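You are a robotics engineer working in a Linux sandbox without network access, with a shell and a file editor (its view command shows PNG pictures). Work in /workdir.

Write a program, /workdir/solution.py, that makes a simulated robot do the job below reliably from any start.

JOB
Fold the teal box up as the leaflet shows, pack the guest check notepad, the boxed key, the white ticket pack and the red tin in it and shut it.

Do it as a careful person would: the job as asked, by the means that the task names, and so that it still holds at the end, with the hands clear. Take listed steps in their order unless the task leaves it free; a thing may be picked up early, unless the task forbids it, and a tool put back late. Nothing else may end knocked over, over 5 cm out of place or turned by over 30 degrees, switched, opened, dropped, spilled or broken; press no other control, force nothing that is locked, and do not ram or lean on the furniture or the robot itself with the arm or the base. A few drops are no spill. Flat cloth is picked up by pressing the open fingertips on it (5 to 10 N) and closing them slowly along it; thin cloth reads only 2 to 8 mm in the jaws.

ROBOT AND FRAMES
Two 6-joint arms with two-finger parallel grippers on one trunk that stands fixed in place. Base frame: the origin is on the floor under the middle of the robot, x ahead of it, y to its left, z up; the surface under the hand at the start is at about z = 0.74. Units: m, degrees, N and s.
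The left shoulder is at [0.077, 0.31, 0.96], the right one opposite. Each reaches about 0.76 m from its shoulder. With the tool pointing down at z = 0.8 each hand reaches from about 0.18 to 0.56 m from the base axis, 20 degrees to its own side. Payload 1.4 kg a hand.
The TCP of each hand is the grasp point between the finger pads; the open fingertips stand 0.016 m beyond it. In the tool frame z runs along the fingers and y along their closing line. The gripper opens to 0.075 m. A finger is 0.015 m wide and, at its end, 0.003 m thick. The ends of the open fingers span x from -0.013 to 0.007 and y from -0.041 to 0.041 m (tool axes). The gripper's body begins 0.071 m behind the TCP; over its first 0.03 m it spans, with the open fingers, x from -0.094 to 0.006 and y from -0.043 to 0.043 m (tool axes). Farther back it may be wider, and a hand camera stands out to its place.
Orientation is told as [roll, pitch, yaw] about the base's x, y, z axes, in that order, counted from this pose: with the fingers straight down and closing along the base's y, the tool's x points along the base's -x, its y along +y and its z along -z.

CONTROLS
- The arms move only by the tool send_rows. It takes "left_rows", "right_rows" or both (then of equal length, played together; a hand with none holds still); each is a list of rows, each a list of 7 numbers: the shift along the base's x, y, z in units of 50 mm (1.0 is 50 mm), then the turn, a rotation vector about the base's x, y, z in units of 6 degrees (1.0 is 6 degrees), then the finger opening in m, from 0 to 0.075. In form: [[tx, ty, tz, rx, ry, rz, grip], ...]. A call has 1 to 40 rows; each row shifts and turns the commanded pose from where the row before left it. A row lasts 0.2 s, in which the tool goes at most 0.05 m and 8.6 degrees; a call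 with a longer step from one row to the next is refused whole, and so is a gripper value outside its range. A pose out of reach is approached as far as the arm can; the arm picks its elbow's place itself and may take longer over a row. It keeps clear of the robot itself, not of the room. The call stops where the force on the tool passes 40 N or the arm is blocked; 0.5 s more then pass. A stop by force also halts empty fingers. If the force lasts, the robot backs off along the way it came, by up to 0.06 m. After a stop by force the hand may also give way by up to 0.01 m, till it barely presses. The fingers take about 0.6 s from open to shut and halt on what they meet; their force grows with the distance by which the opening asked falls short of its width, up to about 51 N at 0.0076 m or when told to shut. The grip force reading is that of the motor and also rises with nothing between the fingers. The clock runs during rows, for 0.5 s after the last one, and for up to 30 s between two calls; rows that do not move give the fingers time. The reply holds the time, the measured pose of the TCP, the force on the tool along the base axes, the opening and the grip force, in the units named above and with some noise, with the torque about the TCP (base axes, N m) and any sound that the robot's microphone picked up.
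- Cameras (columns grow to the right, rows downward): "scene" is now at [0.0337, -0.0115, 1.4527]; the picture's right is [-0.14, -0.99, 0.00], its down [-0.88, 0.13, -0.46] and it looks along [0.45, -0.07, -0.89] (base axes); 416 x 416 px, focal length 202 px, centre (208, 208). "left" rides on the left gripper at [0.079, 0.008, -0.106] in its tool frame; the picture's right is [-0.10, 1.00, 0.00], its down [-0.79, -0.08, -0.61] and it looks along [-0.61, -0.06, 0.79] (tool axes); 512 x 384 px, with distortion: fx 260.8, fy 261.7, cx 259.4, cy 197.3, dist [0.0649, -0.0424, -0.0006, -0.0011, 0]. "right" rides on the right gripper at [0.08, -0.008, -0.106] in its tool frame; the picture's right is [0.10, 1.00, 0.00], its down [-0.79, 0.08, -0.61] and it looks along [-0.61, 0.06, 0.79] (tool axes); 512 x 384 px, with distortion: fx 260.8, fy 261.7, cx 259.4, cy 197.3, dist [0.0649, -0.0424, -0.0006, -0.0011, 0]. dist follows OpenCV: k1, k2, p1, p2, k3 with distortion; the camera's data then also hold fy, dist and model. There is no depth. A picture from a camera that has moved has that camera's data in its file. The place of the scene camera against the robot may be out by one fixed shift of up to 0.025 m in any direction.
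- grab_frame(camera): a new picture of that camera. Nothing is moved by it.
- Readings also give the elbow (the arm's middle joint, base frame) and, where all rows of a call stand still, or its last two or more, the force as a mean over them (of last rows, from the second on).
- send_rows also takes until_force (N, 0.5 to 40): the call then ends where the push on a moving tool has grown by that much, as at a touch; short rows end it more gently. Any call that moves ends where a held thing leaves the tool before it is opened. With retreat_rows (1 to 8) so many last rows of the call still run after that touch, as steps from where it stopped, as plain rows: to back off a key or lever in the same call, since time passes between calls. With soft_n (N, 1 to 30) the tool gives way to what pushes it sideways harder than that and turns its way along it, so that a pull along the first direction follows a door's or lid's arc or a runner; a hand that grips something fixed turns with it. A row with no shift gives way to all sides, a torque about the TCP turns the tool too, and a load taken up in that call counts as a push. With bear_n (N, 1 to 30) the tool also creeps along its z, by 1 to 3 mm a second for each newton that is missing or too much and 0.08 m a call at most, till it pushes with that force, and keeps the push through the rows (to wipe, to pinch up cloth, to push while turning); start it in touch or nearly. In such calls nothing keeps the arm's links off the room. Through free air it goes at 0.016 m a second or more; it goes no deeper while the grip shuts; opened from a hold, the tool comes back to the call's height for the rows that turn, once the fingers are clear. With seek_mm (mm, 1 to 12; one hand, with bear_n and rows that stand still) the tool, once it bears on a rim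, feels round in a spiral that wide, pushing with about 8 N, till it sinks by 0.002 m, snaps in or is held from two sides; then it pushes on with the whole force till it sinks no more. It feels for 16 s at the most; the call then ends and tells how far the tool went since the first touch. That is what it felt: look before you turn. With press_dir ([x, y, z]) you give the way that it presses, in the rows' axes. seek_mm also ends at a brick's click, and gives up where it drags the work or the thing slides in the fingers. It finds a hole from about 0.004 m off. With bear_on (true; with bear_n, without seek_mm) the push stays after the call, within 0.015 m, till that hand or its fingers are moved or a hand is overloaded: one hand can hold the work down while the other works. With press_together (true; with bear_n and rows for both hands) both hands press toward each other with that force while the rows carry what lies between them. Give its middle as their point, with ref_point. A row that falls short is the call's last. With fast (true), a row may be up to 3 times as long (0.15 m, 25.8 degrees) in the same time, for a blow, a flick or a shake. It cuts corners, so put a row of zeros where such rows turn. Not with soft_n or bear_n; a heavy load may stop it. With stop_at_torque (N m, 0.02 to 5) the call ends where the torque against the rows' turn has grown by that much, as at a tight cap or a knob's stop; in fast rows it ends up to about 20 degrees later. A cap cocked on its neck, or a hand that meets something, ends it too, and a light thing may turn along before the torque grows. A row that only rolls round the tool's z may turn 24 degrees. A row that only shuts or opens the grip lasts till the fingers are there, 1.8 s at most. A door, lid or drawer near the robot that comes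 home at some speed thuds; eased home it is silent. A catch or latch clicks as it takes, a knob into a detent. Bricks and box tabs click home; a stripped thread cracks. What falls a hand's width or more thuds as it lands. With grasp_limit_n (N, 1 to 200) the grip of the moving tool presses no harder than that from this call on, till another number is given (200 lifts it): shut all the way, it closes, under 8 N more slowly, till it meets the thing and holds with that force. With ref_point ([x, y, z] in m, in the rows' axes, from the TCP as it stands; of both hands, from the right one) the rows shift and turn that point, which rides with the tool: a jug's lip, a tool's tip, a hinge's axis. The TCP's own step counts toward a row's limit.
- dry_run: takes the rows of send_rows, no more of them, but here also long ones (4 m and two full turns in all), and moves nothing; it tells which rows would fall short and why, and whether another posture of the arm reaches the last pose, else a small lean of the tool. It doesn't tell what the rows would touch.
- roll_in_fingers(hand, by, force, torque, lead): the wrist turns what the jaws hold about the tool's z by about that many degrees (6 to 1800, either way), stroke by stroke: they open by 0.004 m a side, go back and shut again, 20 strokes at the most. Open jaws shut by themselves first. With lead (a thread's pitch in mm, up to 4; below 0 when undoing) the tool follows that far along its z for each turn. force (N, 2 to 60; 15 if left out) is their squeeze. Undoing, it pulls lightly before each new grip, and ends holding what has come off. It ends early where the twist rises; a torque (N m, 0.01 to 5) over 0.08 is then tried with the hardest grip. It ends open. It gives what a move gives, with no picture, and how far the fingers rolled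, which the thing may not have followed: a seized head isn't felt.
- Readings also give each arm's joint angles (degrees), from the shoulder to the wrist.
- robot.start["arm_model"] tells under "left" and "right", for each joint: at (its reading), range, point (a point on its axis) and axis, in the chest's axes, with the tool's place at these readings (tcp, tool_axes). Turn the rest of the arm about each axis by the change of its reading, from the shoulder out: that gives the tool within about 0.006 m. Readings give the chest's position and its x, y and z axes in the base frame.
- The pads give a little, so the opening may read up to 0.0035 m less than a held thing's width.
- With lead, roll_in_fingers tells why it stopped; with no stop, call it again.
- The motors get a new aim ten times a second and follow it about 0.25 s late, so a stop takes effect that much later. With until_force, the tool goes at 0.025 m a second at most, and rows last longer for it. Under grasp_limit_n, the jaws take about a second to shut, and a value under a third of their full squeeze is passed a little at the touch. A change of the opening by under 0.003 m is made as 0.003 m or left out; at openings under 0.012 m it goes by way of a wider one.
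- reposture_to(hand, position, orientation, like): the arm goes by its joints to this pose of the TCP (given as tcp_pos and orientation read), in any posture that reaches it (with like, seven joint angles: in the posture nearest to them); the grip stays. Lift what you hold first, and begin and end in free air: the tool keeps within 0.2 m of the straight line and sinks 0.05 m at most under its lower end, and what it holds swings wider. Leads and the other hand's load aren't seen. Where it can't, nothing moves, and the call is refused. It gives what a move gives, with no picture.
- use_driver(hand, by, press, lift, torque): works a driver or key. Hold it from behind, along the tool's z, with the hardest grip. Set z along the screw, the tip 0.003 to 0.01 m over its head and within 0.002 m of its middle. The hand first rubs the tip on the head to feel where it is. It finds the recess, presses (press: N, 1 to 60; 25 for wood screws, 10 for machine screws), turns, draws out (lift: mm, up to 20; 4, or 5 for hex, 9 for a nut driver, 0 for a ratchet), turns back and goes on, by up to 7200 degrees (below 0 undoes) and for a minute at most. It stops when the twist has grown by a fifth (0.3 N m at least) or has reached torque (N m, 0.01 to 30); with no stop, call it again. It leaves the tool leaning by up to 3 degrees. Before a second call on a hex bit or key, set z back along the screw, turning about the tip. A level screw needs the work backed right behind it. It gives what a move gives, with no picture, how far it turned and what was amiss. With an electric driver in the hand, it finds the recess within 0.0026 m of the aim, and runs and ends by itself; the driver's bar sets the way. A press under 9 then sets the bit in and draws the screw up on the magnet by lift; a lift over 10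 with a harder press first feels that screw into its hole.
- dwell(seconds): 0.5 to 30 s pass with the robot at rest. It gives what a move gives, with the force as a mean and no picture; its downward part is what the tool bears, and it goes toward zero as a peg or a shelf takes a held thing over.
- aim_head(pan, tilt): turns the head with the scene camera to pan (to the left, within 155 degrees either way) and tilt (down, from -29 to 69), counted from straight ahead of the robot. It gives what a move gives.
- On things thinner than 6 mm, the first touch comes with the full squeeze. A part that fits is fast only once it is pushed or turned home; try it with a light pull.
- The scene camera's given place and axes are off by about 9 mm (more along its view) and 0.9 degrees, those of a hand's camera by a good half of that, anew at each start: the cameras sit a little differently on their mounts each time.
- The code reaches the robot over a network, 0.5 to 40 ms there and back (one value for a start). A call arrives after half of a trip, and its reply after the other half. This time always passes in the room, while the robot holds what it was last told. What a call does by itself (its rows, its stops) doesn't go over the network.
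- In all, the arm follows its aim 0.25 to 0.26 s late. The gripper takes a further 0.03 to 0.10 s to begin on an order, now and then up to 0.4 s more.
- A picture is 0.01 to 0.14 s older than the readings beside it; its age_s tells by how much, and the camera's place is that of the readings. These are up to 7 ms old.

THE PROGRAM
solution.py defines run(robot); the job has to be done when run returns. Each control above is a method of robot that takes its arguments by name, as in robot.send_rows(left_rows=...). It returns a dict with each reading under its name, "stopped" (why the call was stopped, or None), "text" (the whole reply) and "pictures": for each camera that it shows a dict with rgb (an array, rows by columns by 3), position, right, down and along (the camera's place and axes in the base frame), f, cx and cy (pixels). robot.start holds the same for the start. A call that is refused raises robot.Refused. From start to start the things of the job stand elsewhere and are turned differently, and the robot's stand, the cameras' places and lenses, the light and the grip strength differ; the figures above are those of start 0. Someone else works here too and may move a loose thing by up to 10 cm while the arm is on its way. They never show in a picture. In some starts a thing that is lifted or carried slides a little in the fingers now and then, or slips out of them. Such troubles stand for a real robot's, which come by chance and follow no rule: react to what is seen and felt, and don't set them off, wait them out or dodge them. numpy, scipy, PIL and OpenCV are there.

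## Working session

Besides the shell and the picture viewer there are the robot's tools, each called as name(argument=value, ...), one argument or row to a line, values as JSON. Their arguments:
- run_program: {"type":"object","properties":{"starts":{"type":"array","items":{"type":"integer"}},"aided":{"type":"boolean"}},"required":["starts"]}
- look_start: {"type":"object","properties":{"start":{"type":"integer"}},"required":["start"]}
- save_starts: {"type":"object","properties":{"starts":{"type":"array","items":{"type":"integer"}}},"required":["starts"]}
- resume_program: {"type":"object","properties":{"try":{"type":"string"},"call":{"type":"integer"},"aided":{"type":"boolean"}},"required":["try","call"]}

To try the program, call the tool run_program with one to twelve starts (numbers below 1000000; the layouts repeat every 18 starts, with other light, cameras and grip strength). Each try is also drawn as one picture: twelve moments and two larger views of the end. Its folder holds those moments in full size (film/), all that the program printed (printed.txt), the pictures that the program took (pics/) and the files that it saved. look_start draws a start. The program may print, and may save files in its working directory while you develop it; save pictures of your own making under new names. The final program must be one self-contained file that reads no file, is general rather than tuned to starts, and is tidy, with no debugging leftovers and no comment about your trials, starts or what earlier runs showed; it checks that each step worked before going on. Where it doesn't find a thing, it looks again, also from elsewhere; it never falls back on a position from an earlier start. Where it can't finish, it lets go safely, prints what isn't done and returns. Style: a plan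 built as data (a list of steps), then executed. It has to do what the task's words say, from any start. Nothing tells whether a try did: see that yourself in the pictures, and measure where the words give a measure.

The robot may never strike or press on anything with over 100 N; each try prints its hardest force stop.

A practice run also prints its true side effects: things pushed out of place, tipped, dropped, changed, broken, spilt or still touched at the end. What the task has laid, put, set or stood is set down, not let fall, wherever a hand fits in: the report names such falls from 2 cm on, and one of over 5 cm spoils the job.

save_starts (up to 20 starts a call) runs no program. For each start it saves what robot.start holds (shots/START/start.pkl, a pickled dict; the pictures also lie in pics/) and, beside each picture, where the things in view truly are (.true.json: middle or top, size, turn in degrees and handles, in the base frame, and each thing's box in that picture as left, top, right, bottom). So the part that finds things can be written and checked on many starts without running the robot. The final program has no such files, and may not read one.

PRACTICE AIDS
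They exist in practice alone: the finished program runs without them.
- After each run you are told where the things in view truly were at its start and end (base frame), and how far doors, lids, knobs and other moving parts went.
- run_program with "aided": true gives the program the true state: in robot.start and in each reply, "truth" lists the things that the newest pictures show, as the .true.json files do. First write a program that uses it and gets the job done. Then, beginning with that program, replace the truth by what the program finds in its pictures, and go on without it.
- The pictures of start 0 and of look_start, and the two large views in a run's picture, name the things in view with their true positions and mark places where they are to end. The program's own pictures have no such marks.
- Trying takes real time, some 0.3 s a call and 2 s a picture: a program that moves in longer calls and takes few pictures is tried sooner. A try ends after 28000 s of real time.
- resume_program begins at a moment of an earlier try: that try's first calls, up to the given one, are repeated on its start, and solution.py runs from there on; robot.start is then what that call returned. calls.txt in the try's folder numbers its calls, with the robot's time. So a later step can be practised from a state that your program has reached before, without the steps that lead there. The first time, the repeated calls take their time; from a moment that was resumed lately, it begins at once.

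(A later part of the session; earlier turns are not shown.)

```bash
cd /workdir; cat src/table.py src/job.py
```

```text
THICK = .016
NOTEPAD, KEY, TICKETS, TIN = 'guest check notepad', 'boxed key', 'white ticket pack', 'red tin'
SIZES = {NOTEPAD: (.108, .054), KEY: (.146, .038), TICKETS: (.064, .032), TIN: (.04, .04)}

# Colours as (brightness, red, blue) against the table's mat, on a log scale: the least and the most of each.
LOOKS = {NOTEPAD: [((-.5, -.24, .16), (.7, -.07, .32)), ((.3, -.2, .1), (.7, -.03, .3))],
         KEY: [((-1.2, .08, -.12), (-.25, .2, .05)), ((-1.0, .1, -.4), (-.1, .22, -.1))],
         TICKETS: [((.05, .05, .01), (.7, .17, .08)), ((-.2, .12, .01), (.4, .28, .1))],
         TIN: [((-.9, .33, -.7), (.1, .95, .02))],
         'mat': [((-1.1, -.03, -.03), (.25, .025, .03))],
         'card': [((-1.5, -1.3, -.1), (.5, -.35, .2))],
         'wood': [((0, .14, -.4), (.6, .26, -.1))],
         'grey': [((-.3, -.03, .09), (.5, .04, .16)), ((-2.5, -.05, -.05), (-1.2, .05, .15))]}


def tones(rgb, mat):
    c = np.log((rgb + 8) / (mat + 8))
    return np.stack([c.mean(-1), c[..., 0] - c[..., 1], c[..., 2] - c[..., 1]], -1)


def unlike(tone, kind):
    """How far colours lie outside those of a kind of thing."""
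    return np.min([np.linalg.norm((tone - np.clip(tone, *ends)) / (.15, .035, .04), axis=-1) for ends in LOOKS[kind]], 0)


def mat_colour(views, box):
    """The commonest colour round the far part of the flat box."""
    P = grid(box.T, np.arange(-.22, .22, .008), np.arange(-.25, .38, .008)).reshape(-1, 3)
    depth = np.max([depth_inside(PANELS[n][3], apply(inv(box.T), P)[:, :2]) for n in NAMES], 0)
    P = P[None, (depth < -.015) & (depth > -.06) & (P[:, 0] > box.T[0, 3] - .04)]
    colours = np.vstack([sample(v.smooth, uv)[(sample(v.free, uv) > 0) & (sample(v.teal, uv) < .15)] for v in views for uv in [v.project(P)]])
    tone = tones(colours, 0) / (.3, .04, .04)
    alike = np.linalg.norm(tone[::10, None] - tone, axis=2) < 1
    return np.median(colours[alike[alike.sum(1).argmax()]], 0)


def footprint(name, T, margin=0.0):
    length, width = np.array(SIZES[name]) / 2 + margin
    return apply(T, [(-length, -width, 0), (length, -width, 0), (length, width, 0), (-length, width, 0)])


def find_thing(view, mat, name, middle, span, cell, allowed=None):
    """The place, at the height of the middle and within a span of it, that looks most like a thing, and how much so."""
    length, width = SIZES[name]
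    reach = int((np.hypot(length, width) / 2 + .016) / cell)
    steps = np.arange(-int(span / cell) - reach, int(span / cell) + reach + 1) * cell
    P = grid(frame(None, middle + THICK * EZ), steps, steps)
    uv = view.project(P)
    tone, free = tones(sample(view.smooth, uv), mat), sample(view.free, uv)
    far = {kind: unlike(tone, kind) for kind in LOOKS}
    votes = np.clip(np.min([far[kind] for kind in LOOKS if kind != name], 0) - 1.5 * far[name], -1, 1) * free
    ground = np.clip(2 - np.minimum(far['mat'], far['card']), 0, 1) * free - np.maximum(votes, 0)
    P = P[reach:-reach, reach:-reach] - THICK * EZ
    barred = 0 if allowed is None else 9 * ~allowed(P)
    near = np.arange(-reach, reach + 1) * cell
    best = (-np.inf, None)
    for yaw in (0,) if name == TIN else range(0, 180, 3):
        x, y, _ = np.moveaxis(abs(grid(frame(rot(EZ, -yaw)), near, near)), -1, 0)
        outside = np.hypot(x, y) - width / 2 if name == TIN else np.maximum(x - length / 2, y - width / 2)
        face, ring = np.clip(.5 - outside / cell, 0, 1), (outside > .004) & (outside < .014)
        match = sum(cv2.matchTemplate(image.astype(np.float32), (mask / mask.sum()).astype(np.float32), cv2.TM_CCORR)
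                    for image, mask in ((votes, face), (ground * .7, ring))) - barred
        i, j = np.unravel_index(match.argmax(), match.shape)
        if match[i, j] > best[0]:
            best = (match[i, j], frame(rot(EZ, yaw), P[i, j]))
    return best[::-1]


class Table:
    """The table top as one picture from above shows it: its edges, and what stands on it and has to be kept clear of."""
    CELL, CORNER, SHAPE = .005, np.array([0, -.95, TABLE]), (200, 310)

    def __init__(self, view, mat, box):
        self.cells = grid(frame(None, self.CORNER), *(np.arange(n) * self.CELL for n in self.SHAPE))
        uv = view.project(self.cells)
        tone = tones(sample(view.smooth, uv), mat)
        even = np.linalg.norm([ndimage.gaussian_gradient_magnitude(tone[..., k], .7) / most for k, most in enumerate((.05, .025, .025))], axis=0) < 1
        labels, _ = ndimage.label(ndimage.binary_opening(even & (unlike(tone, 'mat') < 1) & (sample(view.free, uv) > 0), np.ones((3, 3))))
        self.blank = self.distance([box.corners(n) for n in NAMES])
        self.bare = np.isin(labels, labels[(self.blank < .03) & (labels > 0)])
        self.front = np.percentile(self.cells[self.bare, 0], .3) - .015
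        self.left = np.percentile(self.cells[self.bare, 1], 99.7) + .015
        self.mark_obstacles({})

    def distance(self, outlines):
        mask = np.ones(self.SHAPE, np.uint8)
        for outline in outlines:
            cv2.fillConvexPoly(mask, np.round((outline - self.CORNER)[:, 1::-1] / self.CELL).astype(np.int32), 0)
        return ndimage.distance_transform_edt(mask) * self.CELL

    def read(self, field, points):
        i, j = np.moveaxis(np.clip((points - self.CORNER)[..., :2] / self.CELL + .5, 0, np.subtract(self.SHAPE, 1)).astype(int), -1, 0)
        return field[i, j]

    def inset(self, points):
        """How far points lie inside the near and the left edge."""
        return np.minimum(points[..., 0] - self.front, self.left - points[..., 1])

    def mark_obstacles(self, things):
        """All that is neither mat nor part of the job is in the way: low at the front of the table, tall at its back."""
        ours = (self.blank < .015) | (self.distance([footprint(name, T) for name, T in things.items()]) < .025 if things else False)
        taken = ndimage.binary_opening(~ndimage.binary_dilation(self.bare) & ~ours & (self.inset(self.cells) > .025), np.ones((5, 5)))
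        tall = taken & (self.cells[..., 0] > self.front + .33)
        self.obstacles = [(height, ndimage.distance_transform_edt(~mask) * self.CELL) for height, mask in ((.05, taken), (.28, tall))]

    def clearance(self, points):
        return np.min([np.maximum(self.read(far, points) - self.CELL, points[..., 2] - TABLE - height) for height, far in self.obstacles], 0)


SPAN = {'side': WALL, 'wing': WING_X - LID_X, 'flap': FLAP_END - LID_END, 'inner': INNER_Y - INNER_END, 'front': WALL}


def crease_frame(box, name, along=0.0):
    """Axes on a crease: x the way its panel points when flat, y along the crease, z off the panel it hangs on."""
    parent, point, axis, _ = PANELS[name]
    return box.frames[parent] @ frame(np.column_stack([np.cross(EZ, axis), -axis, EZ]), point + along * np.abs(axis))


def polar(radius, degrees):
    return radius * np.array([np.cos(np.radians(degrees)), np.sin(np.radians(degrees))])


class Stance:
    """A hand over a crease with its jaws closing across it. Places are (outward, up) from the crease;
    side tells how far outward of the jaws' middle the fingertip lies that is meant."""

    def __init__(self, box, name, hand, along, slant, flip):
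        self.name, self.hand, self.along, self.slant, self.flip = name, hand, along, slant, flip
        self.length = SPAN[name.rstrip('+-')]
        self.anchor(box)

    def anchor(self, box):
        self.K = crease_frame(box, self.name, self.along)

    def pose(self, lean, place, side=0.0):
        R = self.K[:3, :3] @ rot(EY, -lean) @ rot(EX, self.slant) @ axes(-EZ, self.flip * EY)
        return tip_pose(R, apply(self.K, [place[0], 0, place[1]]), self.flip * side)

    def pressing(self, force, lean, place, side=0.0):
        force = (0, -force) if np.isscalar(force) else force
        return loaded(self.hand, self.pose(lean, place, side), self.K[:3, :3] @ [force[0], 0, force[1]], (0, self.flip * side, TIP))

    def tip(self, rig, side=0.0):
        return apply(inv(self.K) @ rig.pose(self.hand), [0, self.flip * side, TIP])[::2]

    def lean(self, rig):
        out, up = self.tip(rig, .01) - self.tip(rig)
        return np.degrees(np.arctan2(up, out))


class Job:
    def __init__(self, rig):
        self.rig = rig
        self.box = None

    def obstacles(self, without=()):
        keep = [k for k, name in enumerate(NAMES) if name not in without]
        F = np.array([self.box.frames[n] for n in NAMES])[RIM_PANEL]
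        P = np.einsum('nij,nj->ni', F[:, :3, :3], RIM_POINT) + F[:, :3, 3]
        return P[np.isin(RIM_PANEL, keep) & (P[:, 2] > TABLE + .012)]

    def room(self, hand, poses, gap, obstacles):
        joints = min(joint_room(hand, T) for T in poses)
        if joints < 0:
            return joints - 100
        body = np.vstack(hand_parts(gap)[8:])
        return min(joints, *(1000 * min(hand_clearance(T, gap, obstacles), apply(T, body)[:, 2].min() - TABLE - .018) for T in poses))

    def choose(self, what, options):
        """options: (room, awkwardness, value)."""
        room, _, value = max(options, key=lambda o: min(o[0], 10) - o[1])
        print('  choose', what, round(room, 1), {k: v for k, v in vars(value).items() if k in ('hand', 'along', 'slant', 'flip')} if isinstance(value, Stance) else '')
        if room < 0:
            raise Failed(f'no hand gets at {what}')
        return value

    def observe(self, *cameras, unsure=None):
        views = [self.rig.look(camera) for camera in cameras]
        sigma = {**{n: 4 if abs(a) > 3 else .5 for n, a in self.box.angles.items()}, **(unsure or {})}
        box = self.box
        if 'scene' in cameras:
            box, _ = place_by_outline(views[cameras.index('scene')], box, range(-12, 13, 3), .05)
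        box, share, _ = fit_box(views, box, (.015, .015, .0015, .4, .4, 5), sigma, (20, 14, 10, 7, 5, 4, 3, 3))
        self.box = box.at(frame(rot(EZ, yaw_of(box.T)), [*box.T[:2, 3], TABLE]))
        return share

    def stance_for(self, name, places, hands, pry_lean, lean):
        others = self.obstacles([n for n in NAMES if name in carried_by(n)])

        def options():
            for hand, along, slant, flip in itertools.product(hands, places, (0, -15, 15, -30, 30), (1, -1)):
                s = Stance(self.box, name, hand, along, slant, flip)
                poses = [s.pose(-2, (.025, 0)), s.pose(pry_lean, (-.01, 0), -OPEN / 2), s.pose(0, (.025, .07))]
                tight = min(self.room(hand, poses, OPEN, others), self.room(hand, [s.pose(lean, polar(.035, 90 + lean))], .01, others))
                stretch = max(60 - inverse(hand, poses[0])[0][2], 0)
                yield tight, abs(slant) / 4 + 10 * abs(along - places[0]) + stretch / 4, s

        return self.choose(name, options())

    def pry(self, s, most, level):
        """Bends a flat panel up a little: one fingertip holds the card down, the other lifts the panel by its cut edge."""
        rig, hand, inside = self.rig, s.hand, .012
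        wide = min(OPEN, s.length + inside + .009)
        place, lean = np.array([-inside, CARD / 2]), -1.0
        for _ in range(3):
            rig.move({hand: [s.pose(lean, (place[0], z), -wide / 2) for z in (.012, 0)]}, grip={hand: wide}, step=.04, rest=1)
            rig.move({hand: [s.pressing(21, lean, place, -wide / 2)]}, step=.02)
            self.trace(s, 'press', False)
            miss = s.tip(rig, -wide / 2)[0] + inside
            if abs(miss) < .0035:
                break
            place[0] -= .8 * miss
        for _ in range(4):
            on_outer = np.dot(rig.torque(hand), s.K[:3, 1]) < 0
            if not on_outer and s.lean(rig) < level:
                break
            lean += .5 if on_outer else -.7
            rig.move({hand: [s.pressing(21, lean, place, -wide / 2)]})
            self.trace(s, f'level {lean:.1f}', False)
        rig.move({hand: [s.pressing(21, lean, place, -wide / 2 + .001)]}, grip={hand: 0}, grasp_limit_n=13, rest=3)
        gap = rig.gap(hand)
        place = (s.tip(rig, -gap / 2)[0], CARD / 2)
        self.trace(s, 'pinch', False)
        for limit, leans in zip((12, 11), np.array_split(np.arange(2, most + 1, 4), 2)):
            rig.move({hand: [s.pressing(21, lean, place, -gap / 2) for lean in leans]}, grasp_limit_n=limit)
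        self.trace(s, 'leant')
        rig.move({hand: [s.pressing(force, lean, place, -OPEN / 2) for force, lean in zip((10, 5, 2, 0), np.array([.8, .6, .4, .2]) * most)]
                  + [s.pose(0, (-inside, z), -OPEN / 2) for z in (.01, .06)]}, grip={hand: OPEN}, rest=1)

    def lift_edge(self, s, lean):
        """Pries a panel till its edge stays clear of the table. Gives its angle."""
        rig, hand = self.rig, s.hand
        rig.travel({hand: s.pose(0, (.025, .06))}, grip={hand: OPEN}, rest=2)
        for level in (.2, -.4, .6, -.8, .2, -.4, None):
            self.observe(hand, 'scene', unsure={s.name: 8})
            s.anchor(self.box)
            angle = self.box.angles[s.name] + self.box.angles['top'] * (s.name == 'inner')
            if angle > 10:
                return angle
            if level is None:
                raise Failed(f'the {s.name} would not come off the table')
            self.pry(s, lean, level)

    def climb(self, s, angle):
        """Shuts the jaws on a panel that stands up a little, rising with it till it is upright between them."""
        rig, hand = self.rig, s.hand
        depth = s.length * np.sin(np.radians(min(angle + 2, 24))) + .001
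        gaps = np.array([s.length - .008, .036, .028, .021, .015, .009, 0])
        path = [s.pressing(6, 0, polar(s.length, np.degrees(np.arctan2(depth, gap))) - (0, depth), gap / 2) for gap in gaps]
        rig.move({hand: [s.pose(-1, (-.010, .01), -OPEN / 2), s.pressing(5, -1, (-.010, CARD / 2), -OPEN / 2)]}, step=.02, rest=1)
        self.trace(s, 'back')
        rig.move({hand: path[:1]}, grip={hand: gaps[0]}, grasp_limit_n=200, rest=2)
        rig.move({hand: path[1:]}, grip={hand: gaps[1:]}, rest=1)
        self.trace(s, 'climbed', False)
        for limit in (45, 200):
            rig.move({}, grip={hand: 0}, grasp_limit_n=limit)
        self.trace(s, 'shut')
        return .0006 < rig.gap(hand) < .004

    def take_panel(self, s, lean=30):
        """Ends with the panel upright between the jaws."""
        for _ in range(3):
            if self.climb(s, self.lift_edge(s, lean)):
                return
            self.rig.move({s.hand: [s.pose(0, (.025, .06))]}, grip={s.hand: OPEN}, rest=2)
        raise Failed('no grip')

    def bend(self, s, most, lean, seconds=8, force=7):
        """Bends the panel in the jaws far over, so that it springs back to about upright. Ends with open jaws round it."""
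        rig, hand = self.rig, s.hand
        x, radius = s.tip(rig)
        s.K = s.K @ frame(None, [x, 0, 0])

        def bending(angle, force):
            beyond = np.radians(max(angle - 90 - lean, 0))
            gap = (s.length - radius) * np.sin(beyond) + CARD if beyond else 0
            return s.pressing(force, min(angle - 90, lean), polar(radius, angle), gap / 2), gap

        path, gaps = zip(*(bending(a, force) for a in np.r_[np.linspace(90, 90 + lean, 7)[1:], np.linspace(90 + lean, most, 3)[1:]]))
        rig.move({hand: path}, grip={hand: gaps}, rest=2)
        rig.call('dwell', seconds=seconds)
        self.trace(s, f'held r={radius:.3f}')
        rig.move({hand: [s.pose(a - 90, polar(radius + .002, a)) for a in np.linspace(90 + lean - 6, 90, 6)]}, grip={hand: .03})

    def fold_flap(self, name, places, most, hands=HANDS, lean=38, seconds=8):
        rig = self.rig
        s = self.stance_for(name, places, hands, 30, lean)
        hand = s.hand
        self.take_panel(s)
        self.bend(s, most, lean, seconds)
        rig.move({hand: [s.pose(0, (0, .11))]}, rest=2)
        self.box = self.box.bent({name: .635 * most - 6.3})
        self.observe(hand, 'scene', unsure={name: 8})

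    def raise_front(self, hands):
        rig = self.rig
        s = self.stance_for('inner', (0, -.015, .015, -.034, .034), hands, 22, 36)
        hand = s.hand
        self.take_panel(s, 22)
        self.bend(s, 160, 36, force=4)
        radius = .032
        rig.move({hand: [s.pose(0, (0, radius))]}, rest=1)
        self.trace(s, 'upright')
        rig.move({}, grip={hand: 0}, grasp_limit_n=200, rest=2)
        s.name = 'front'
        s.anchor(self.box)
        way = [(5, 98), (15, 108), (30, 120), (45, 130), (60, 138), (75, 143), (85, 145)]
        path = [s.pressing(polar(-3, f) + polar(f / 70, f + 90), w - 90, polar(WALL + .0044, f) + polar(radius, w)) for f, w in way]
        rig.move({hand: path}, rest=2)
        rig.call('dwell', seconds=6)
        self.trace(s, 'raised')
        rig.move({hand: [s.pose(w - 90, polar(WALL + .0044, f) + polar(radius, w)) for f, w in ((70, 140), (50, 132))]})
        rig.move({}, grip={hand: .025}, rest=1)
        rig.move({hand: [s.pose(42, polar(WALL + .0044, 50) + polar(.075, 132)), s.pose(0, (.01, .15))]}, rest=2)
        self.box = self.box.bent({'front': 48, 'inner': 82})
        self.observe(hand, 'scene', unsure={'front': 10, 'inner': 10})

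    def roll_front(self, hand):
        rig = self.rig
        s = self.choose('roll', [(min(joint_room(hand, s.pose(lean, (0, .05))) for lean in (0, -35)), 0, s)
                                 for flip in (1, -1) for s in [Stance(self.box, 'front', hand, .01 * flip, 0, flip)]])
        start = self.box.angles['front']

        def behind(angle, lean):
            corner = polar(WALL + .0044, angle) + polar(.0015, angle - 90)
            return corner + polar(.012, max(lean + 90, angle) + 180)

        first = behind(start, 0) + (.008, 0)
        rig.travel({hand: s.pose(0, first + (0, .07), OPEN / 2)}, grip={hand: OPEN})
        rig.move({hand: [s.pose(0, first, OPEN / 2)]}, step=.025, rest=1)
        self.trace(s, 'behind')
        way = list(zip(np.linspace(start, 90, 6), (0, 0, -5, -15, -25, -35)))
        rig.move({hand: [s.pressing((-k * .4, -.5), lean, behind(a, lean), OPEN / 2) for k, (a, lean) in enumerate(way)]}, step=.01, rest=1)
        self.trace(s, 'up')
        hinge = np.array([-.002, WALL + .004])
        for angle, radius, force in ((160, .036, 1), (180, .039, 2), (200, .041, 3), (220, .043, 6), (235, .044, 7), (250, .045, 6), (260, .045, 4), (270, .045, 3)):
            inner = hinge + polar(radius, angle) + polar(.002, angle - 90)
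            outer = np.array([.0015, min(.046, inner[1])])
            gap = np.linalg.norm(inner - outer)
            lean = -np.degrees(np.arcsin((inner[1] - outer[1]) / gap))
            rig.move({hand: [s.pressing((-1, -force), lean, (inner + outer) / 2)]}, grip={hand: gap if angle < 270 else 0}, step=.01, rest=1, grasp_limit_n=200)
            self.trace(s, f'rolled {angle}')
        rig.move({hand: [s.pose(0, (-.002, .02))]}, grip={hand: .02})
        rig.move({hand: [s.pose(0, (-.002, z)) for z in (.03, .045, .06, .12)]}, grip={hand: OPEN}, step=.02, rest=2)
        self.box = self.box.bent({'front': 90, 'top': 90, 'inner': 90})
        self.observe(hand, 'scene')

    def flatten_ridge(self, hand):
        """Presses the top of the front wall flat with the sloping side of the fingers."""
        rig = self.rig
        K = crease_frame(self.box, 'front')

        def pose(lean, place, force=(0, 0)):
            R = K[:3, :3] @ rot(EY, -lean) @ axes(-EZ, EX)
            T = frame(R, apply(K, [place[0], 0, place[1]]) - R @ SLOPE)
            return loaded(hand, T, K[:3, :3] @ [force[0], 0, force[1]], SLOPE)

        def show(tag):
            rig.call('grab_frame', camera=hand)
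            t = true_box()
            print('  ', len(LOG), tag, (apply(inv(K) @ rig.pose(hand), SLOPE) * 1000).round(), (K[:3, :3].T @ rig.force(hand)).round(), {n: round(t.angles[n]) for n in ('front', 'top', 'inner', 'side-', 'side+')}, TRUE['teal box']['centre'])

        start = self.box.angles['front']
        first = polar(WALL + .005, start) + (.010, 0)
        rig.travel({hand: pose(-20, first + (.02, .07))}, grip={hand: 0})
        rig.move({hand: [pose(-20, first)]}, step=.025)
        show('behind')
        rig.move({hand: [pose(-20 + 4 * k, polar(WALL + .005, a), (-.3 * k, -.2 * k)) for k, a in enumerate(np.linspace(start, 90, 6))]}, step=.01)
        show('up')
        for lean, force in ((0, 5), (10, 10), (20, 15), (30, 20), (38, 24)):
            rig.move({hand: [pose(lean, (-.002, WALL + .003), polar(force, 225 + lean * .9))]}, step=.015, turn=5, rest=1)
            show(f'{lean} {force}')
        rig.call('dwell', seconds=6)
        rig.move({hand: [pose(25, (0, WALL + .005)), pose(10, (.02, WALL + .06))]}, step=.02)
        show('off')
        self.box = self.box.bent(true_box().angles)

    def shift_box(self, name, goal):
        """Takes the box by a standing wall and slides it."""
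        rig = self.rig
        options = []
        for hand, flip in itertools.product(HANDS, (1, -1)):
            s = Stance(self.box, name, hand, 0, 0, flip)
            T = s.pose(0, (0, .03))
            options.append((min(joint_room(hand, P) for P in (T, goal @ inv(self.box.T) @ T)), 0, s))
        s = self.choose('wall', options)
        hand, T = s.hand, s.pose(0, (0, .03))
        rig.travel({hand: T}, grip={hand: .035}, height=TABLE + .10)
        rig.move({}, grip={hand: 0}, grasp_limit_n=200, rest=2)
        rig.move({hand: [blend(self.box.T, goal, k) @ inv(self.box.T) @ T for k in np.linspace(0, 1, 5)[1:]]}, step=.015, turn=4, rest=2)
        self.box = self.box.at(goal)
        s.anchor(self.box)
        rig.move({}, grip={hand: .035}, rest=1)
        rig.move({hand: [s.pose(0, (0, .11))]}, rest=2)
        self.observe(hand, 'scene')

    def hold_down(self, hand, point):
        rig = self.rig
        point = apply(self.box.T, [*point, CARD])
        options = [(joint_room(hand, T), abs(pitch - 30) / 5 + abs(abs(spin) - 90) / 30, T) for pitch in (30, 20, 10, 0) for spin in (-90, -60, 60, 90)
                   for T in [tip_pose(leaning(hand, point, pitch, 0, spin), point)]]
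        T = self.choose('hold', options)
        rig.travel({hand: shifted(T, .015 * EZ)}, grip={hand: 0}, height=TABLE + .10)
        rig.move({hand: [T, loaded(hand, T, -18 * EZ)]}, step=.02, rest=1)

    def fold_ear(self, name, hand, most=140):
        rig = self.rig
        side = PANELS[name][0]

        def pose(angle, flip, up=0.0):
            K = crease_frame(self.box.bent({side: 88}), name, np.sign(PANELS[name][3][0, 0]) * (HX + .033 + up))
            out, top = K[:3, :3] @ rot(EY, -angle) @ EX, K[:3, 1] * np.sign(K[2, 1])
            return tip_pose(axes(-top, flip * out), K[:3, 3] + out * (.035 + .004 * flip))

        flip = self.choose(name, [(min(joint_room(hand, pose(a, f)) for a in np.linspace(0, most, 8)), 0, f) for f in (1, -1)])
        rig.travel({hand: pose(0, flip, .06)}, grip={hand: .035}, height=TABLE + .10, rest=2)
        self.observe(hand)
        start = self.box.angles[name]
        rig.move({hand: [pose(start, flip, .06), pose(start, flip)]}, step=.03, rest=1)
        rig.move({}, grip={hand: 0}, grasp_limit_n=200, rest=2)
        print('  ear gap', rig.gap(hand))
        rig.move({hand: [pose(a, flip) for a in np.linspace(start, most, 19)[1:]]}, turn=8.4, rest=1)
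        rig.call('dwell', seconds=8)
        self.trace(Stance(self.box, side, hand, 0, 0, 1), 'ear held')
        rig.move({hand: [pose(a, flip) for a in np.linspace(most, 82, 9)[1:]]}, turn=8.4, rest=1)
        rig.move({}, grip={hand: .025}, rest=1)
        rig.move({hand: [pose(82, flip, .07)]}, rest=2)
        self.box = self.box.bent({name: 82})
        self.observe(hand, unsure={name: 8})
```

```bash
cd /workdir; cat src/dev.py tmp/lib.py tmp/mock.py tmp/show.py; ls old/exp tmp runs
```

```text
import pickle, time, traceback, sys, copy
LOG = []
TRUE = {}
JOB = [None]
GRIP = {}
np.set_printoptions(precision=3, suppress=True, linewidth=200)
TN = {'front': 'front wall', 'top': 'wall top', 'inner': 'inner wall', 'back': 'back wall', 'lid': 'lid', 'flap': 'lid flap'}
for _n, _w in (('-', 'left'), ('+', 'right')):
    TN.update({'side' + _n: _w + ' side', 'wing' + _n: _w + ' lid wing', 'front ear' + _n: _w + ' front ear', 'back ear' + _n: _w + ' back ear'})
_call = Rig.call


def packed(v):
    if isinstance(v, Box):
        return ('BOX', v.T, v.angles)
    return copy.deepcopy(v)


def snapshot(rig):
    job = JOB[0]
    if LOG:
        LOG[-1]['after'] = dict(offsets=dict(rig.offsets), mounts=dict(rig.mounts), aim=copy.deepcopy(rig.aim), grip={**rig.grip, **GRIP}, true=dict(TRUE),
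                                job={k: packed(v) for k, v in vars(job).items() if k != 'rig'} if job else {})


def _logged(self, control, **kw):
    snapshot(self)
    r = _call(self, control, **kw)
    for h in HANDS:
        if h + '_rows' in kw and control == 'send_rows':
            GRIP[h] = kw[h + '_rows'][-1][6]
    if control == 'grab_frame':
        for t in r.get('truth') or []:
            TRUE[t['name']] = t
    rec = {k: v for k, v in r.items() if k not in ('pictures', 'truth')}
    if control == 'grab_frame':
        rec['pictures'] = {kw['camera']: r['pictures'][kw['camera']]}
        rec['truth'] = r.get('truth')
        rec['true'] = dict(TRUE)
    f = sys._getframe(1)
    stack = []
    while f and len(stack) < 6:
        stack.append(f.f_code.co_name)
        f = f.f_back
    rec.update(control=control, args=kw, aim={h: self.aim[h].copy() for h in HANDS}, offsets=dict(self.offsets), mounts=dict(self.mounts), stack=stack)
    LOG.append(rec)
    if control == 'send_rows' and (r['stopped'] or 'out of reach' in r['text']) and 'until_force' not in kw:
        print('  !', len(LOG), stack[1:4], (r['stopped'] or '')[:90], [l[:150] for l in r['text'].split('\n') if 'reach' in l or 'meet' in l])
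    for l in r['text'].split('\n'):
        if control != 'grab_frame' and any(w in l.lower() for w in ('click', 'thud', 'sound', 'heard', 'crack')):
            print('  sound', len(LOG), l[:150])
    return r


Rig.call = _logged


def true_box():
    b = TRUE['teal box']
    return Box(frame(rot(EZ, b['yaw']), [*b['centre'][:2], TABLE]), {n: TRUE.get('teal box ' + t, {}).get('now', 0.0) for n, t in TN.items()})


def run(robot):
    rig = Rig(robot)
    try:
        main(rig)
    except Exception:
        print(traceback.format_exc(limit=-2))
    finally:
        snapshot(rig)
        pickle.dump(LOG, open('log.pkl', 'wb'))


_observe = Job.observe


def _obs(self, *a, **kw):
    before = self.box
    share = _observe(self, *a, **kw)
    t = true_box()
    if not hasattr(self, 'shift'):
        self.shift = self.box.T @ inv(t.T)
    e = untwist(inv(self.shift @ t.T) @ self.box.T) * [1000, 1000, 1000, 57.3, 57.3, 57.3]
    print(f'  see #{len(LOG)}', self.box.T[:2, 3], round(yaw_of(self.box.T), 1), 'share', round(share, 2), 'err', e[[0, 1, 2, 5]].round().astype(int),
          ' '.join(f'{n}:{a:.0f}/{t.angles[n]:.0f}' for n, a in self.box.angles.items() if abs(a - t.angles[n]) > 3 or abs(before.angles[n] - t.angles[n]) > 2 or n in (kw.get('unsure') or ())))
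    LOG[-1].update(guess=(before.T, before.angles), seen=(self.box.T, self.box.angles), observe=(a, kw), shift=self.shift)
    if USE_TRUE_ANGLES:
        if abs(e[:2]).max() > 6:
            self.box = self.box.at(self.shift @ t.T)
        self.box = self.box.bent(t.angles)
    return share


def _trace(self, s, tag, look=True):
    rig, hand = self.rig, s.hand
    g = rig.gap(hand)
    tips = np.r_[s.tip(rig, -g / 2), s.tip(rig, g / 2)] * 1000
    F = s.K[:3, :3].T @ rig.force(hand)
    z = s.K[:3, :3].T @ rig.pose(hand)[:3, 2]
    if TRACE and look:
        rig.call('grab_frame', camera=hand)
    t = true_box()
    print(f'   #{len(LOG)}', s.name, tag, tips.round().astype(int), 'lean', round(s.lean(rig), 1), 'gap', round(g * 1000, 1), rig.reply[hand + '_grip_force'], 'F', F.round().astype(int), round(float(rig.torque(hand) @ s.K[:3, 1]), 1),
          *([' '.join(f'{n}:{a:.0f}' for n, a in t.angles.items() if abs(a - self.box.angles[n]) > 2), TRUE['teal box']['centre'][:2]] if TRACE and look else []))


USE_TRUE_ANGLES = True
TRACE = True
Job.observe = _obs
Job.trace = _trace


def begin(rig):
    job = JOB[0] = Job(rig)
    if RESUME:
        import base64
        r = pickle.loads(base64.b64decode(RESUME))
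        rig.offsets, rig.mounts, rig.aim, rig.grip = r['offsets'], r['mounts'], r['aim'], r['grip']
        TRUE.update(r['true'])
        vars(job).update({k: Box(*v[1:]) if isinstance(v, tuple) and len(v) == 3 and isinstance(v[0], str) else v for k, v in r['job'].items()})
        LOG.extend({'control': 'none', 'text': ''} for _ in range(r['n']))
    return job
import sys,pickle,glob,os
CORE=open('/workdir/src/ORDER').read().split()
def load(*files):
    src=''.join(open('/workdir/src/'+f).read() for f in files)
    g={}; open('/tmp/_cat.py','w').write(src); exec(compile(src,'/tmp/_cat.py','exec'),g); return {k:v for k,v in g.items() if not k.startswith('__')}
def log(run):
    return pickle.load(open(glob.glob(f'/workdir/runs/{run}*/log.pkl')[0],'rb'))
def replay(G,r,cal=None):
    """a Rig standing at a log record"""
    class R:
        start=r;Refused=KeyError
        def grab_frame(s,camera): return r
    rig=G['Rig'](R());c=cal or r
    rig.offsets=dict(c['offsets']);rig.mounts=dict(c['mounts'])
    return rig
def view_of(G,r,cal=None):
    return replay(G,r,cal).look(r['args']['camera'])
TN = {'front': 'front wall', 'top': 'wall top', 'inner': 'inner wall', 'back': 'back wall', 'lid': 'lid', 'flap': 'lid flap'}
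for _n, _w in (('-', 'left'), ('+', 'right')):
    TN.update({'side' + _n: _w + ' side', 'wing' + _n: _w + ' lid wing', 'front ear' + _n: _w + ' front ear', 'back ear' + _n: _w + ' back ear'})
def tbox(G,r):
    T=r['true'];b=T['teal box']
    return G['Box'](G['frame'](G['rot'](G['EZ'],b['yaw']),[*b['centre'][:2],.74]),{n:T.get('teal box '+t,{}).get('now',0.) for n,t in TN.items()})
def draw(G,v,box,sc=1.0,label=''):
    import cv2,numpy as np
    im=cv2.resize(v.rgb,None,fx=sc,fy=sc,interpolation=cv2.INTER_CUBIC)
    k,P,uv,out=G['rim_in_view'](v,box)
    if len(k):
        o,f=G['rim_offsets'](v,k,uv,out,3)
        for p,a,b in zip(uv,o,f): cv2.circle(im,tuple(int(x) for x in((p+.5)*sc-.5)*4),int(4*max(sc*.7,1)),(255,255,0) if b and abs(a)<1.2 else (255,0,0),-1,shift=2)
    cv2.putText(im,label,(3,14),0,.5,(255,0,255),2)
    return im
def sheet(ims,cols,out='/workdir/tmp/a.png'):
    import cv2,numpy as np
    H=max(i.shape[0] for i in ims);W=max(i.shape[1] for i in ims)
    ims=[cv2.copyMakeBorder(i,0,H-i.shape[0],0,W-i.shape[1],0) for i in ims]
    while len(ims)%cols: ims.append(ims[0]*0)
    cv2.imwrite(out,np.vstack([np.hstack(ims[i:i+cols]) for i in range(0,len(ims),cols)])[...,::-1])
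def job_at(G,run,n):
    """Job and Rig as they stood after call n of a run"""
    r=log(run)[n-1]; a=r['after']; rig=replay(G,r,a); rig.aim=a['aim']; job=G['Job'](rig)
    vars(job).update({k:G['Box'](*v[1:]) if isinstance(v,tuple) and len(v)==3 and isinstance(v[0],str) else v for k,v in a['job'].items()})
    return job
"""Runs solution.py against a stand-in robot that only follows rows (no physics): mock.py RUN CALL"""
import sys,os; sys.path.insert(0,'/workdir/tmp')
from lib import *
import numpy as np
from scipy.spatial.transform import Rotation as Rot
L=log(sys.argv[1])[:int(sys.argv[2])]
g={}; exec(compile(open('/workdir/solution.py').read(),'solution.py','exec'),g)
class Mock:
    class Refused(Exception): pass
    def __init__(s):
        s.start=s.r={k:v for k,v in L[-1].items() if k not in('after','args','truth','pictures')}; s.pics={}; s.truth=list(L[-1]['after']['true'].values())
        for r in L: s.pics.update(r.get('pictures') or {})
        st=pickle.load(open('/workdir/shots/0/start.pkl','rb'))['pictures']; s.pics={**st,**s.pics}
        s.aim=dict(L[-1]['after']['aim'])
    def reply(s,**k): return {**s.r,'text':'','stopped':None,**k}
    def send_rows(s,**kw):
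        for h in ('left','right'):
            for row in kw.get(h+'_rows',[]):
                assert np.linalg.norm(row[:3])<=1.0001 and np.linalg.norm(row[3:6])*6<=8.6 and 0<=row[6]<=.075,row
                T=s.aim[h]; s.aim[h]=T=g['frame'](Rot.from_rotvec(np.array(row[3:6])*6,degrees=True).as_matrix()@T[:3,:3],T[:3,3]+np.array(row[:3])*.05)
                s.r[h+'_tcp_pos']=T[:3,3]; s.r[h+'_orientation']=Rot.from_matrix(T[:3,:3]@g['DOWN']).as_euler('xyz',degrees=True); s.r[h+'_finger_gap']=max(row[6],.001)
        return s.reply()
    def grab_frame(s,camera): return s.reply(pictures={camera:s.pics[camera]},truth=s.truth)
    def dwell(s,**k): return s.reply()
    aim_head=dwell
os.chdir('/tmp'); g['run'](Mock())
import sys; sys.path.insert(0,'tmp')
from lib import *
import cv2,numpy as np
L=log(sys.argv[1]); sc=float(sys.argv[2]); ims=[]
for a in sys.argv[3:]:
    r=L[int(a)-1]; im=np.ascontiguousarray(list(r['pictures'].values())[0]['rgb'])
    im=cv2.resize(im,None,fx=sc,fy=sc,interpolation=cv2.INTER_AREA if sc<1 else cv2.INTER_CUBIC); cv2.putText(im,a,(3,14),0,.5,(255,0,255),2); ims.append(im)
sheet(ims,min(len(ims),max(1,int(1560//(512*sc)))))
old/exp:
dev_old.py
e1.py
e10.py
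e11.py
e12.py
e13.py
e14.py
e15.py
e16.py
e17.py
e18.py
e19.py
e2.py
e20.py
e21.py
e3.py
e4.py
e5.py
e6.py
e7.py
e8.py
e9.py
t.py

runs:
002_start1
003_start0
004_start15
005_start15
006_start15
007_start15
008_start15
009_start15
010_start15
011_start15
012_start0
012_start5
012_start8
012_start9
013_start5
014_start0
015_start0
016_start0
017_start0
018_start0
019_start0
020_start0
021_start0
022_start0
023_start0
024_start0
025_start0
026_start0
027_start0
028_start0
029_start0
030_start0
031_start0
032_start0
033_start0
034_start0
035_start0
036_start0
037_start0
038_start0
039_start0
040_start0
041_start0
042_start0
043_start0
044_start0
045_start0
046_start0
047_start0
048_start0
049_start0
050_start0
051_start0

tmp:
a.png
c1.py
c2.py
c3.py
c4.py
c5.py
c6.py
c7.py
c8.py
c9.py
cal.pkl
d1.py
d2.py
d3.py
errfit.py
fing.py
fit004.pkl
flatfit.py
kin0.py
lay.py
lib.py
m0.png
m1.png
maps.py
mock.py
mont.py
o1.py
o2.py
ov.py
reach.py
s13.pkl
show.py
stiff.py
t1.py
t2.py
t_table.py
tab.py
tones.py
tones2.py
x.py
```

```bash
cd /workdir/old/exp; for f in e12 e13 e14 e15 e16; do echo "#### $f"; cat $f.py; done
```

```text
#### e12


def raise2(job):
    rig = job.rig
    s = job.stance_for('inner', (0, -.015, .015, -.034, .034), ['right'], 22, 36)
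    hand = s.hand
    x, radius = s.tip(rig)
    print('radius', x, radius)
    s.name = 'front'
    s.anchor(job.box)
    way = [(5, 92), (15, 100), (30, 112), (45, 124), (60, 134), (75, 141), (88, 145)]
    path = [s.pressing(polar(-3, f) + polar(f / 70, f + 90), w - 90, polar(WALL + .0044, f) + polar(radius, w)) for f, w in way]
    rig.move({hand: path}, rest=2)
    rig.call('dwell', seconds=4)
    job.trace(s, 'raised')
    rig.move({hand: [s.pose(w - 90, polar(WALL + .0044, f) + polar(radius, w)) for f, w in ((70, 122), (50, 100))]})
    rig.move({}, grip={hand: .025}, rest=1)
    rig.move({hand: [s.pose(10, polar(WALL + .0044, 50) + polar(.075, 100)), s.pose(0, (.03, .15))]}, rest=2)
    job.box = job.box.bent({'front': 48, 'inner': 50})
    job.observe(hand, 'scene', unsure={'front': 10, 'inner': 10})


def roll2(job, hand):
    rig, self = job.rig, job
    s = self.choose('roll', [(min(joint_room(hand, s.pose(lean, (0, .05))) for lean in (0, -35)), 0, s)
                             for flip in (1, -1) for s in [Stance(self.box, 'front', hand, .01 * flip, 0, flip)]])
    A = self.box.angles
    f0, w0 = A['front'], A['front'] + A['top'] + A['inner']
    gap = .045

    def pushing(f, w, clear):
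        return s.pose(-35, polar(WALL + .0044, f) + polar(.030, w) + polar(clear, w - 90), -gap / 2)

    rig.travel({hand: shifted(pushing(f0, w0, .018), .02 * EZ)}, grip={hand: gap}, height=TABLE + .13)
    rig.move({hand: [pushing(f0, w0, .018)]}, step=.025)
    self.trace(s, 'behind')
    rig.move({hand: [pushing(f0 + k * (88 - f0), w0 + k * (148 - w0), .004) for k in np.linspace(0, 1, 5)]}, step=.012, rest=1)
    self.trace(s, 'up')
    hinge = np.array([-.002, WALL + .003])
    for angle, radius, force in ((160, .033, 1), (180, .036, 2), (200, .039, 3), (220, .042, 5), (235, .044, 6), (250, .045, 6), (260, .046, 5), (270, .047, 4)):
        inner = hinge + polar(radius, angle) + polar(.002, angle - 90)
        outer = np.array([.0015, min(.046, inner[1])])
        gap = np.linalg.norm(inner - outer)
        lean = -np.degrees(np.arcsin((inner[1] - outer[1]) / gap))
        rig.move({hand: [s.pressing((-1, -force), lean, (inner + outer) / 2)]}, grip={hand: gap if angle < 270 else 0}, step=.01, rest=1, grasp_limit_n=200)
        self.trace(s, f'rolled {angle}')
    for limit, force in ((14, 20), (14, 28), (8, 20)):
        rig.move({hand: [s.pose(0, (-.002, .016))]}, grip={hand: .016}, rest=1)
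        rig.move({}, grip={hand: 0}, grasp_limit_n=limit, rest=2)
        self.trace(s, f'light {limit}')
        rig.move({hand: [s.pressing(force, 0, (-.002, .010))]}, step=.01, rest=2)
        self.trace(s, f'drag {force}')
    rig.move({hand: [s.pose(0, (-.002, .02))]}, grip={hand: .02})
    rig.move({hand: [s.pose(0, (-.002, z)) for z in (.03, .045, .06, .12)]}, grip={hand: OPEN}, step=.02, rest=2)
    self.box = self.box.bent({'front': 90, 'top': 90, 'inner': 90})
    self.observe(hand, 'scene')


def main(rig):
    job = begin(rig)
    roll2(job, 'right')
#### e13
HEEL = np.array([-.06, 0, -.055])


def main(rig):
    job = self = begin(rig)
    hand = 'right'
    s = Stance(self.box, 'front', hand, -.01, 0, -1)
    x = s.tip(rig)[0]
    rig.move({hand: [s.pose(0, (x, .028))]}, grip={hand: .020}, rest=1)
    s = Stance(self.box, 'front', hand, -.05, -25, -1)

    def heel(lean, inward, force, dx=0, height=.018, **kw):
        T = s.pose(lean, np.array([x + dx, .058]) - polar(.058 - height, 90 + lean))
        rig.move({hand: [loaded(hand, T, s.K[:3, :3] @ [-inward, 0, -force], HEEL)]}, step=.01, turn=5, rest=2, **kw)
        self.trace(s, f'heel {lean} {inward} {force}')

    heel(-3, 0, 0, .002, .03)
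    heel(-3, 0, 12, .002)
    heel(-3, 6, 25, .002)
    heel(0, 0, 0, 0, .032)
    rig.move({}, grip={hand: 0}, grasp_limit_n=12, rest=2)
    self.trace(s, 'squeezed')
    rig.move({}, grip={hand: 0}, grasp_limit_n=8, rest=2)
    self.trace(s, 'squeezed')
    heel(0, 0, 8)
    heel(0, 0, 15)
    heel(0, 0, 28)
    heel(0, 6, 30)
    rig.move({}, grip={hand: 0}, grasp_limit_n=200, rest=2)
    self.trace(s, 'squeezed')
    rig.move({hand: [s.pose(0, (x, .03))]}, grip={hand: .02}, rest=2)
    self.trace(s, 'eased')
    rig.move({hand: [s.pose(0, (-.002, z)) for z in (.045, .06, .09)]}, grip={hand: OPEN}, step=.02, rest=2)
    self.box = self.box.bent({'front': 90, 'top': 90, 'inner': 90})
    self.observe(hand, 'scene')
#### e14


def bend(self, s, most, lean, seconds=8, force=8):
    rig, hand = self.rig, s.hand
    x, radius = s.tip(rig)
    s.K = s.K @ frame(None, [x, 0, 0])

    def bending(angle):
        tilt = np.interp(angle, (90, 90 + lean, 145, 175), (0, lean, lean, 8))
        beyond = np.radians(angle - 90 - tilt)
        gap = (s.length - radius) * np.sin(beyond) + .003 if beyond > .01 else 0
        return s.pressing(force, tilt, polar(radius, angle), gap / 2), gap

    path, gaps = zip(*map(bending, np.r_[np.linspace(90, 90 + lean, 7)[1:], np.linspace(90 + lean, most, 5)[1:]]))
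    rig.move({hand: path}, grip={hand: gaps}, rest=2)
    self.trace(s, f'bent r={radius:.3f}')
    rig.call('dwell', seconds=seconds)
    self.trace(s, f'held r={radius:.3f}')
    rig.move({hand: [s.pose(min(a - 90, lean - 8), polar(radius + .002, a)) for a in np.linspace(most - 15, 90, 7)]}, grip={hand: .03})


Job.bend = bend


def main(rig):
    job = self = begin(rig)
    rig.aim['left'] = rig.read_pose('left')
    rig.travel({'right': rig.park_pose('right'), 'left': shifted(rig.target('left'), .15 * EZ)})
    rig.park('left')
    job.shift_box('side-', frame(rot(EZ, 5), [.405, -.40, TABLE]))
    job.fold_flap('wing-', (.215, .205, .225), 150, ['right'])
    job.fold_flap('wing+', (.215, .205, .225), 150, ['right'])
    job.fold_flap('flap', (0, .02, -.02, .04), 172, ['right'])
#### e15


def panel_points(box, names):
    keep = np.isin(RIM_PANEL, [NAMES.index(n) for n in names])
    F = np.array([box.frames[n] for n in NAMES])[RIM_PANEL]
    return (np.einsum('nij,nj->ni', F[:, :3, :3], RIM_POINT) + F[:, :3, 3])[keep]


def tip_back(job, most=88):
    rig, box = job.rig, job.box
    lid = panel_points(box, ['flap', 'wing-', 'wing+', 'lid'])

    def tilted(angle):
        return box.T @ about(-EX, (0, HY, CARD / 2), angle) @ inv(box.T)

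    def options():
        for name, hand, along, slant, flip in itertools.product(('side-', 'side+'), HANDS, (0, -.007), (-30, -27, 27, 30), (1, -1)):
            s = Stance(box, name, hand, along, slant, flip)
            T = s.pose(0, (0, .038))
            tray = panel_points(box, [n for n in NAMES if 'ear' in n or n in ('front', 'inner')])
            room = min(job.room(hand, [T], .02, tray), job.room(hand, [tilted(a) @ T for a in np.linspace(0, most, 5)], .002, lid))
            yield room, abs(abs(slant) - 35) / 10 + (name == 'side+'), s

    s = job.choose('side', options())
    hand, T = s.hand, s.pose(0, (0, .038))
    rig.travel({hand: shifted(T, .05 * EZ)}, grip={hand: .03}, height=TABLE + .11)
    rig.move({hand: [T]}, step=.03, rest=1)
    rig.move({}, grip={hand: 0}, grasp_limit_n=200, rest=2)
    job.trace(s, 'gripped')
    T = rig.pose(hand)
    for part in np.array_split(np.linspace(0, most, 13)[1:], 3):
        rig.move({hand: [loaded(hand, tilted(a) @ T, -3 * EZ) for a in part]}, step=.02, rest=1)
        job.trace(s, f'tilt {part[-1]}')
        print('   ', {k: TRUE['teal box'][k] for k in ('centre', 'yaw', 'tilt')})
    rig.call('grab_frame', camera='scene')
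    rig.call('dwell', seconds=10)
    rig.move({hand: [tilted(a) @ T for a in np.linspace(most, 0, 13)[1:]]}, step=.02, rest=1)
    job.trace(s, 'back')
    rig.move({}, grip={hand: .03}, rest=2)
    rig.move({hand: [shifted(T, .06 * EZ)]})
    rig.park(hand)
    job.box = job.box.bent({'back': 45})
    job.observe('scene', unsure={'back': 10, 'lid': 5})


def main(rig):
    job = self = begin(rig)
    job.shift_box('side-', frame(rot(EZ, 24), [.425, -.38, TABLE]))
    tip_back(job)
#### e16
HEEL = np.array([-.06, 0, -.055])


def press_home(job):
    rig, hand = job.rig, 'right'
    s = Stance(job.box, 'front', hand, -.05, -25, -1)
    x = -.002

    def heel(force, height=.018):
        T = s.pose(0, (x, height))
        rig.move({hand: [loaded(hand, T, -force * EZ, HEEL)]}, step=.01, turn=5, rest=2)
        job.trace(s, f'heel {force}')

    rig.travel({hand: s.pose(0, (x, .07))}, grip={hand: .025}, height=TABLE + .12)
    heel(0, .032)
    heel(5)
    heel(10)
    heel(15)
    heel(25)
    heel(0, .032)
    rig.move({hand: [s.pose(0, (x, .09))]}, grip={hand: .04}, rest=2)
    job.observe(hand, 'scene')


def main(rig):
    job = self = begin(rig)
    press_home(job)
    hand = 'right'
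    s = Stance(job.box, 'side-', hand, 0, 0, -1)
    T = s.pose(0, (0, .038))
    rig.travel({hand: shifted(T, .05 * EZ)}, grip={hand: .03}, height=TABLE + .11)
    rig.move({hand: [T]}, step=.03, rest=1)
    rig.move({}, grip={hand: 0}, grasp_limit_n=200, rest=2)
    job.trace(s, 'gripped')
    rig.call('dwell', seconds=4)
    job.trace(s, 'waited')
    T = rig.pose(hand)
    rig.move({hand: [shifted(T, .02 * EZ)]}, step=.005, rest=2)
    job.trace(s, 'lifted')
    rig.call('dwell', seconds=4)
    job.trace(s, 'waited')
    rig.move({hand: [T]}, step=.005, rest=2)
    job.trace(s, 'down')
    rig.move({}, grip={hand: .03}, rest=2)
    rig.move({hand: [shifted(T, .06 * EZ)]})
    job.observe(hand, 'scene')
```

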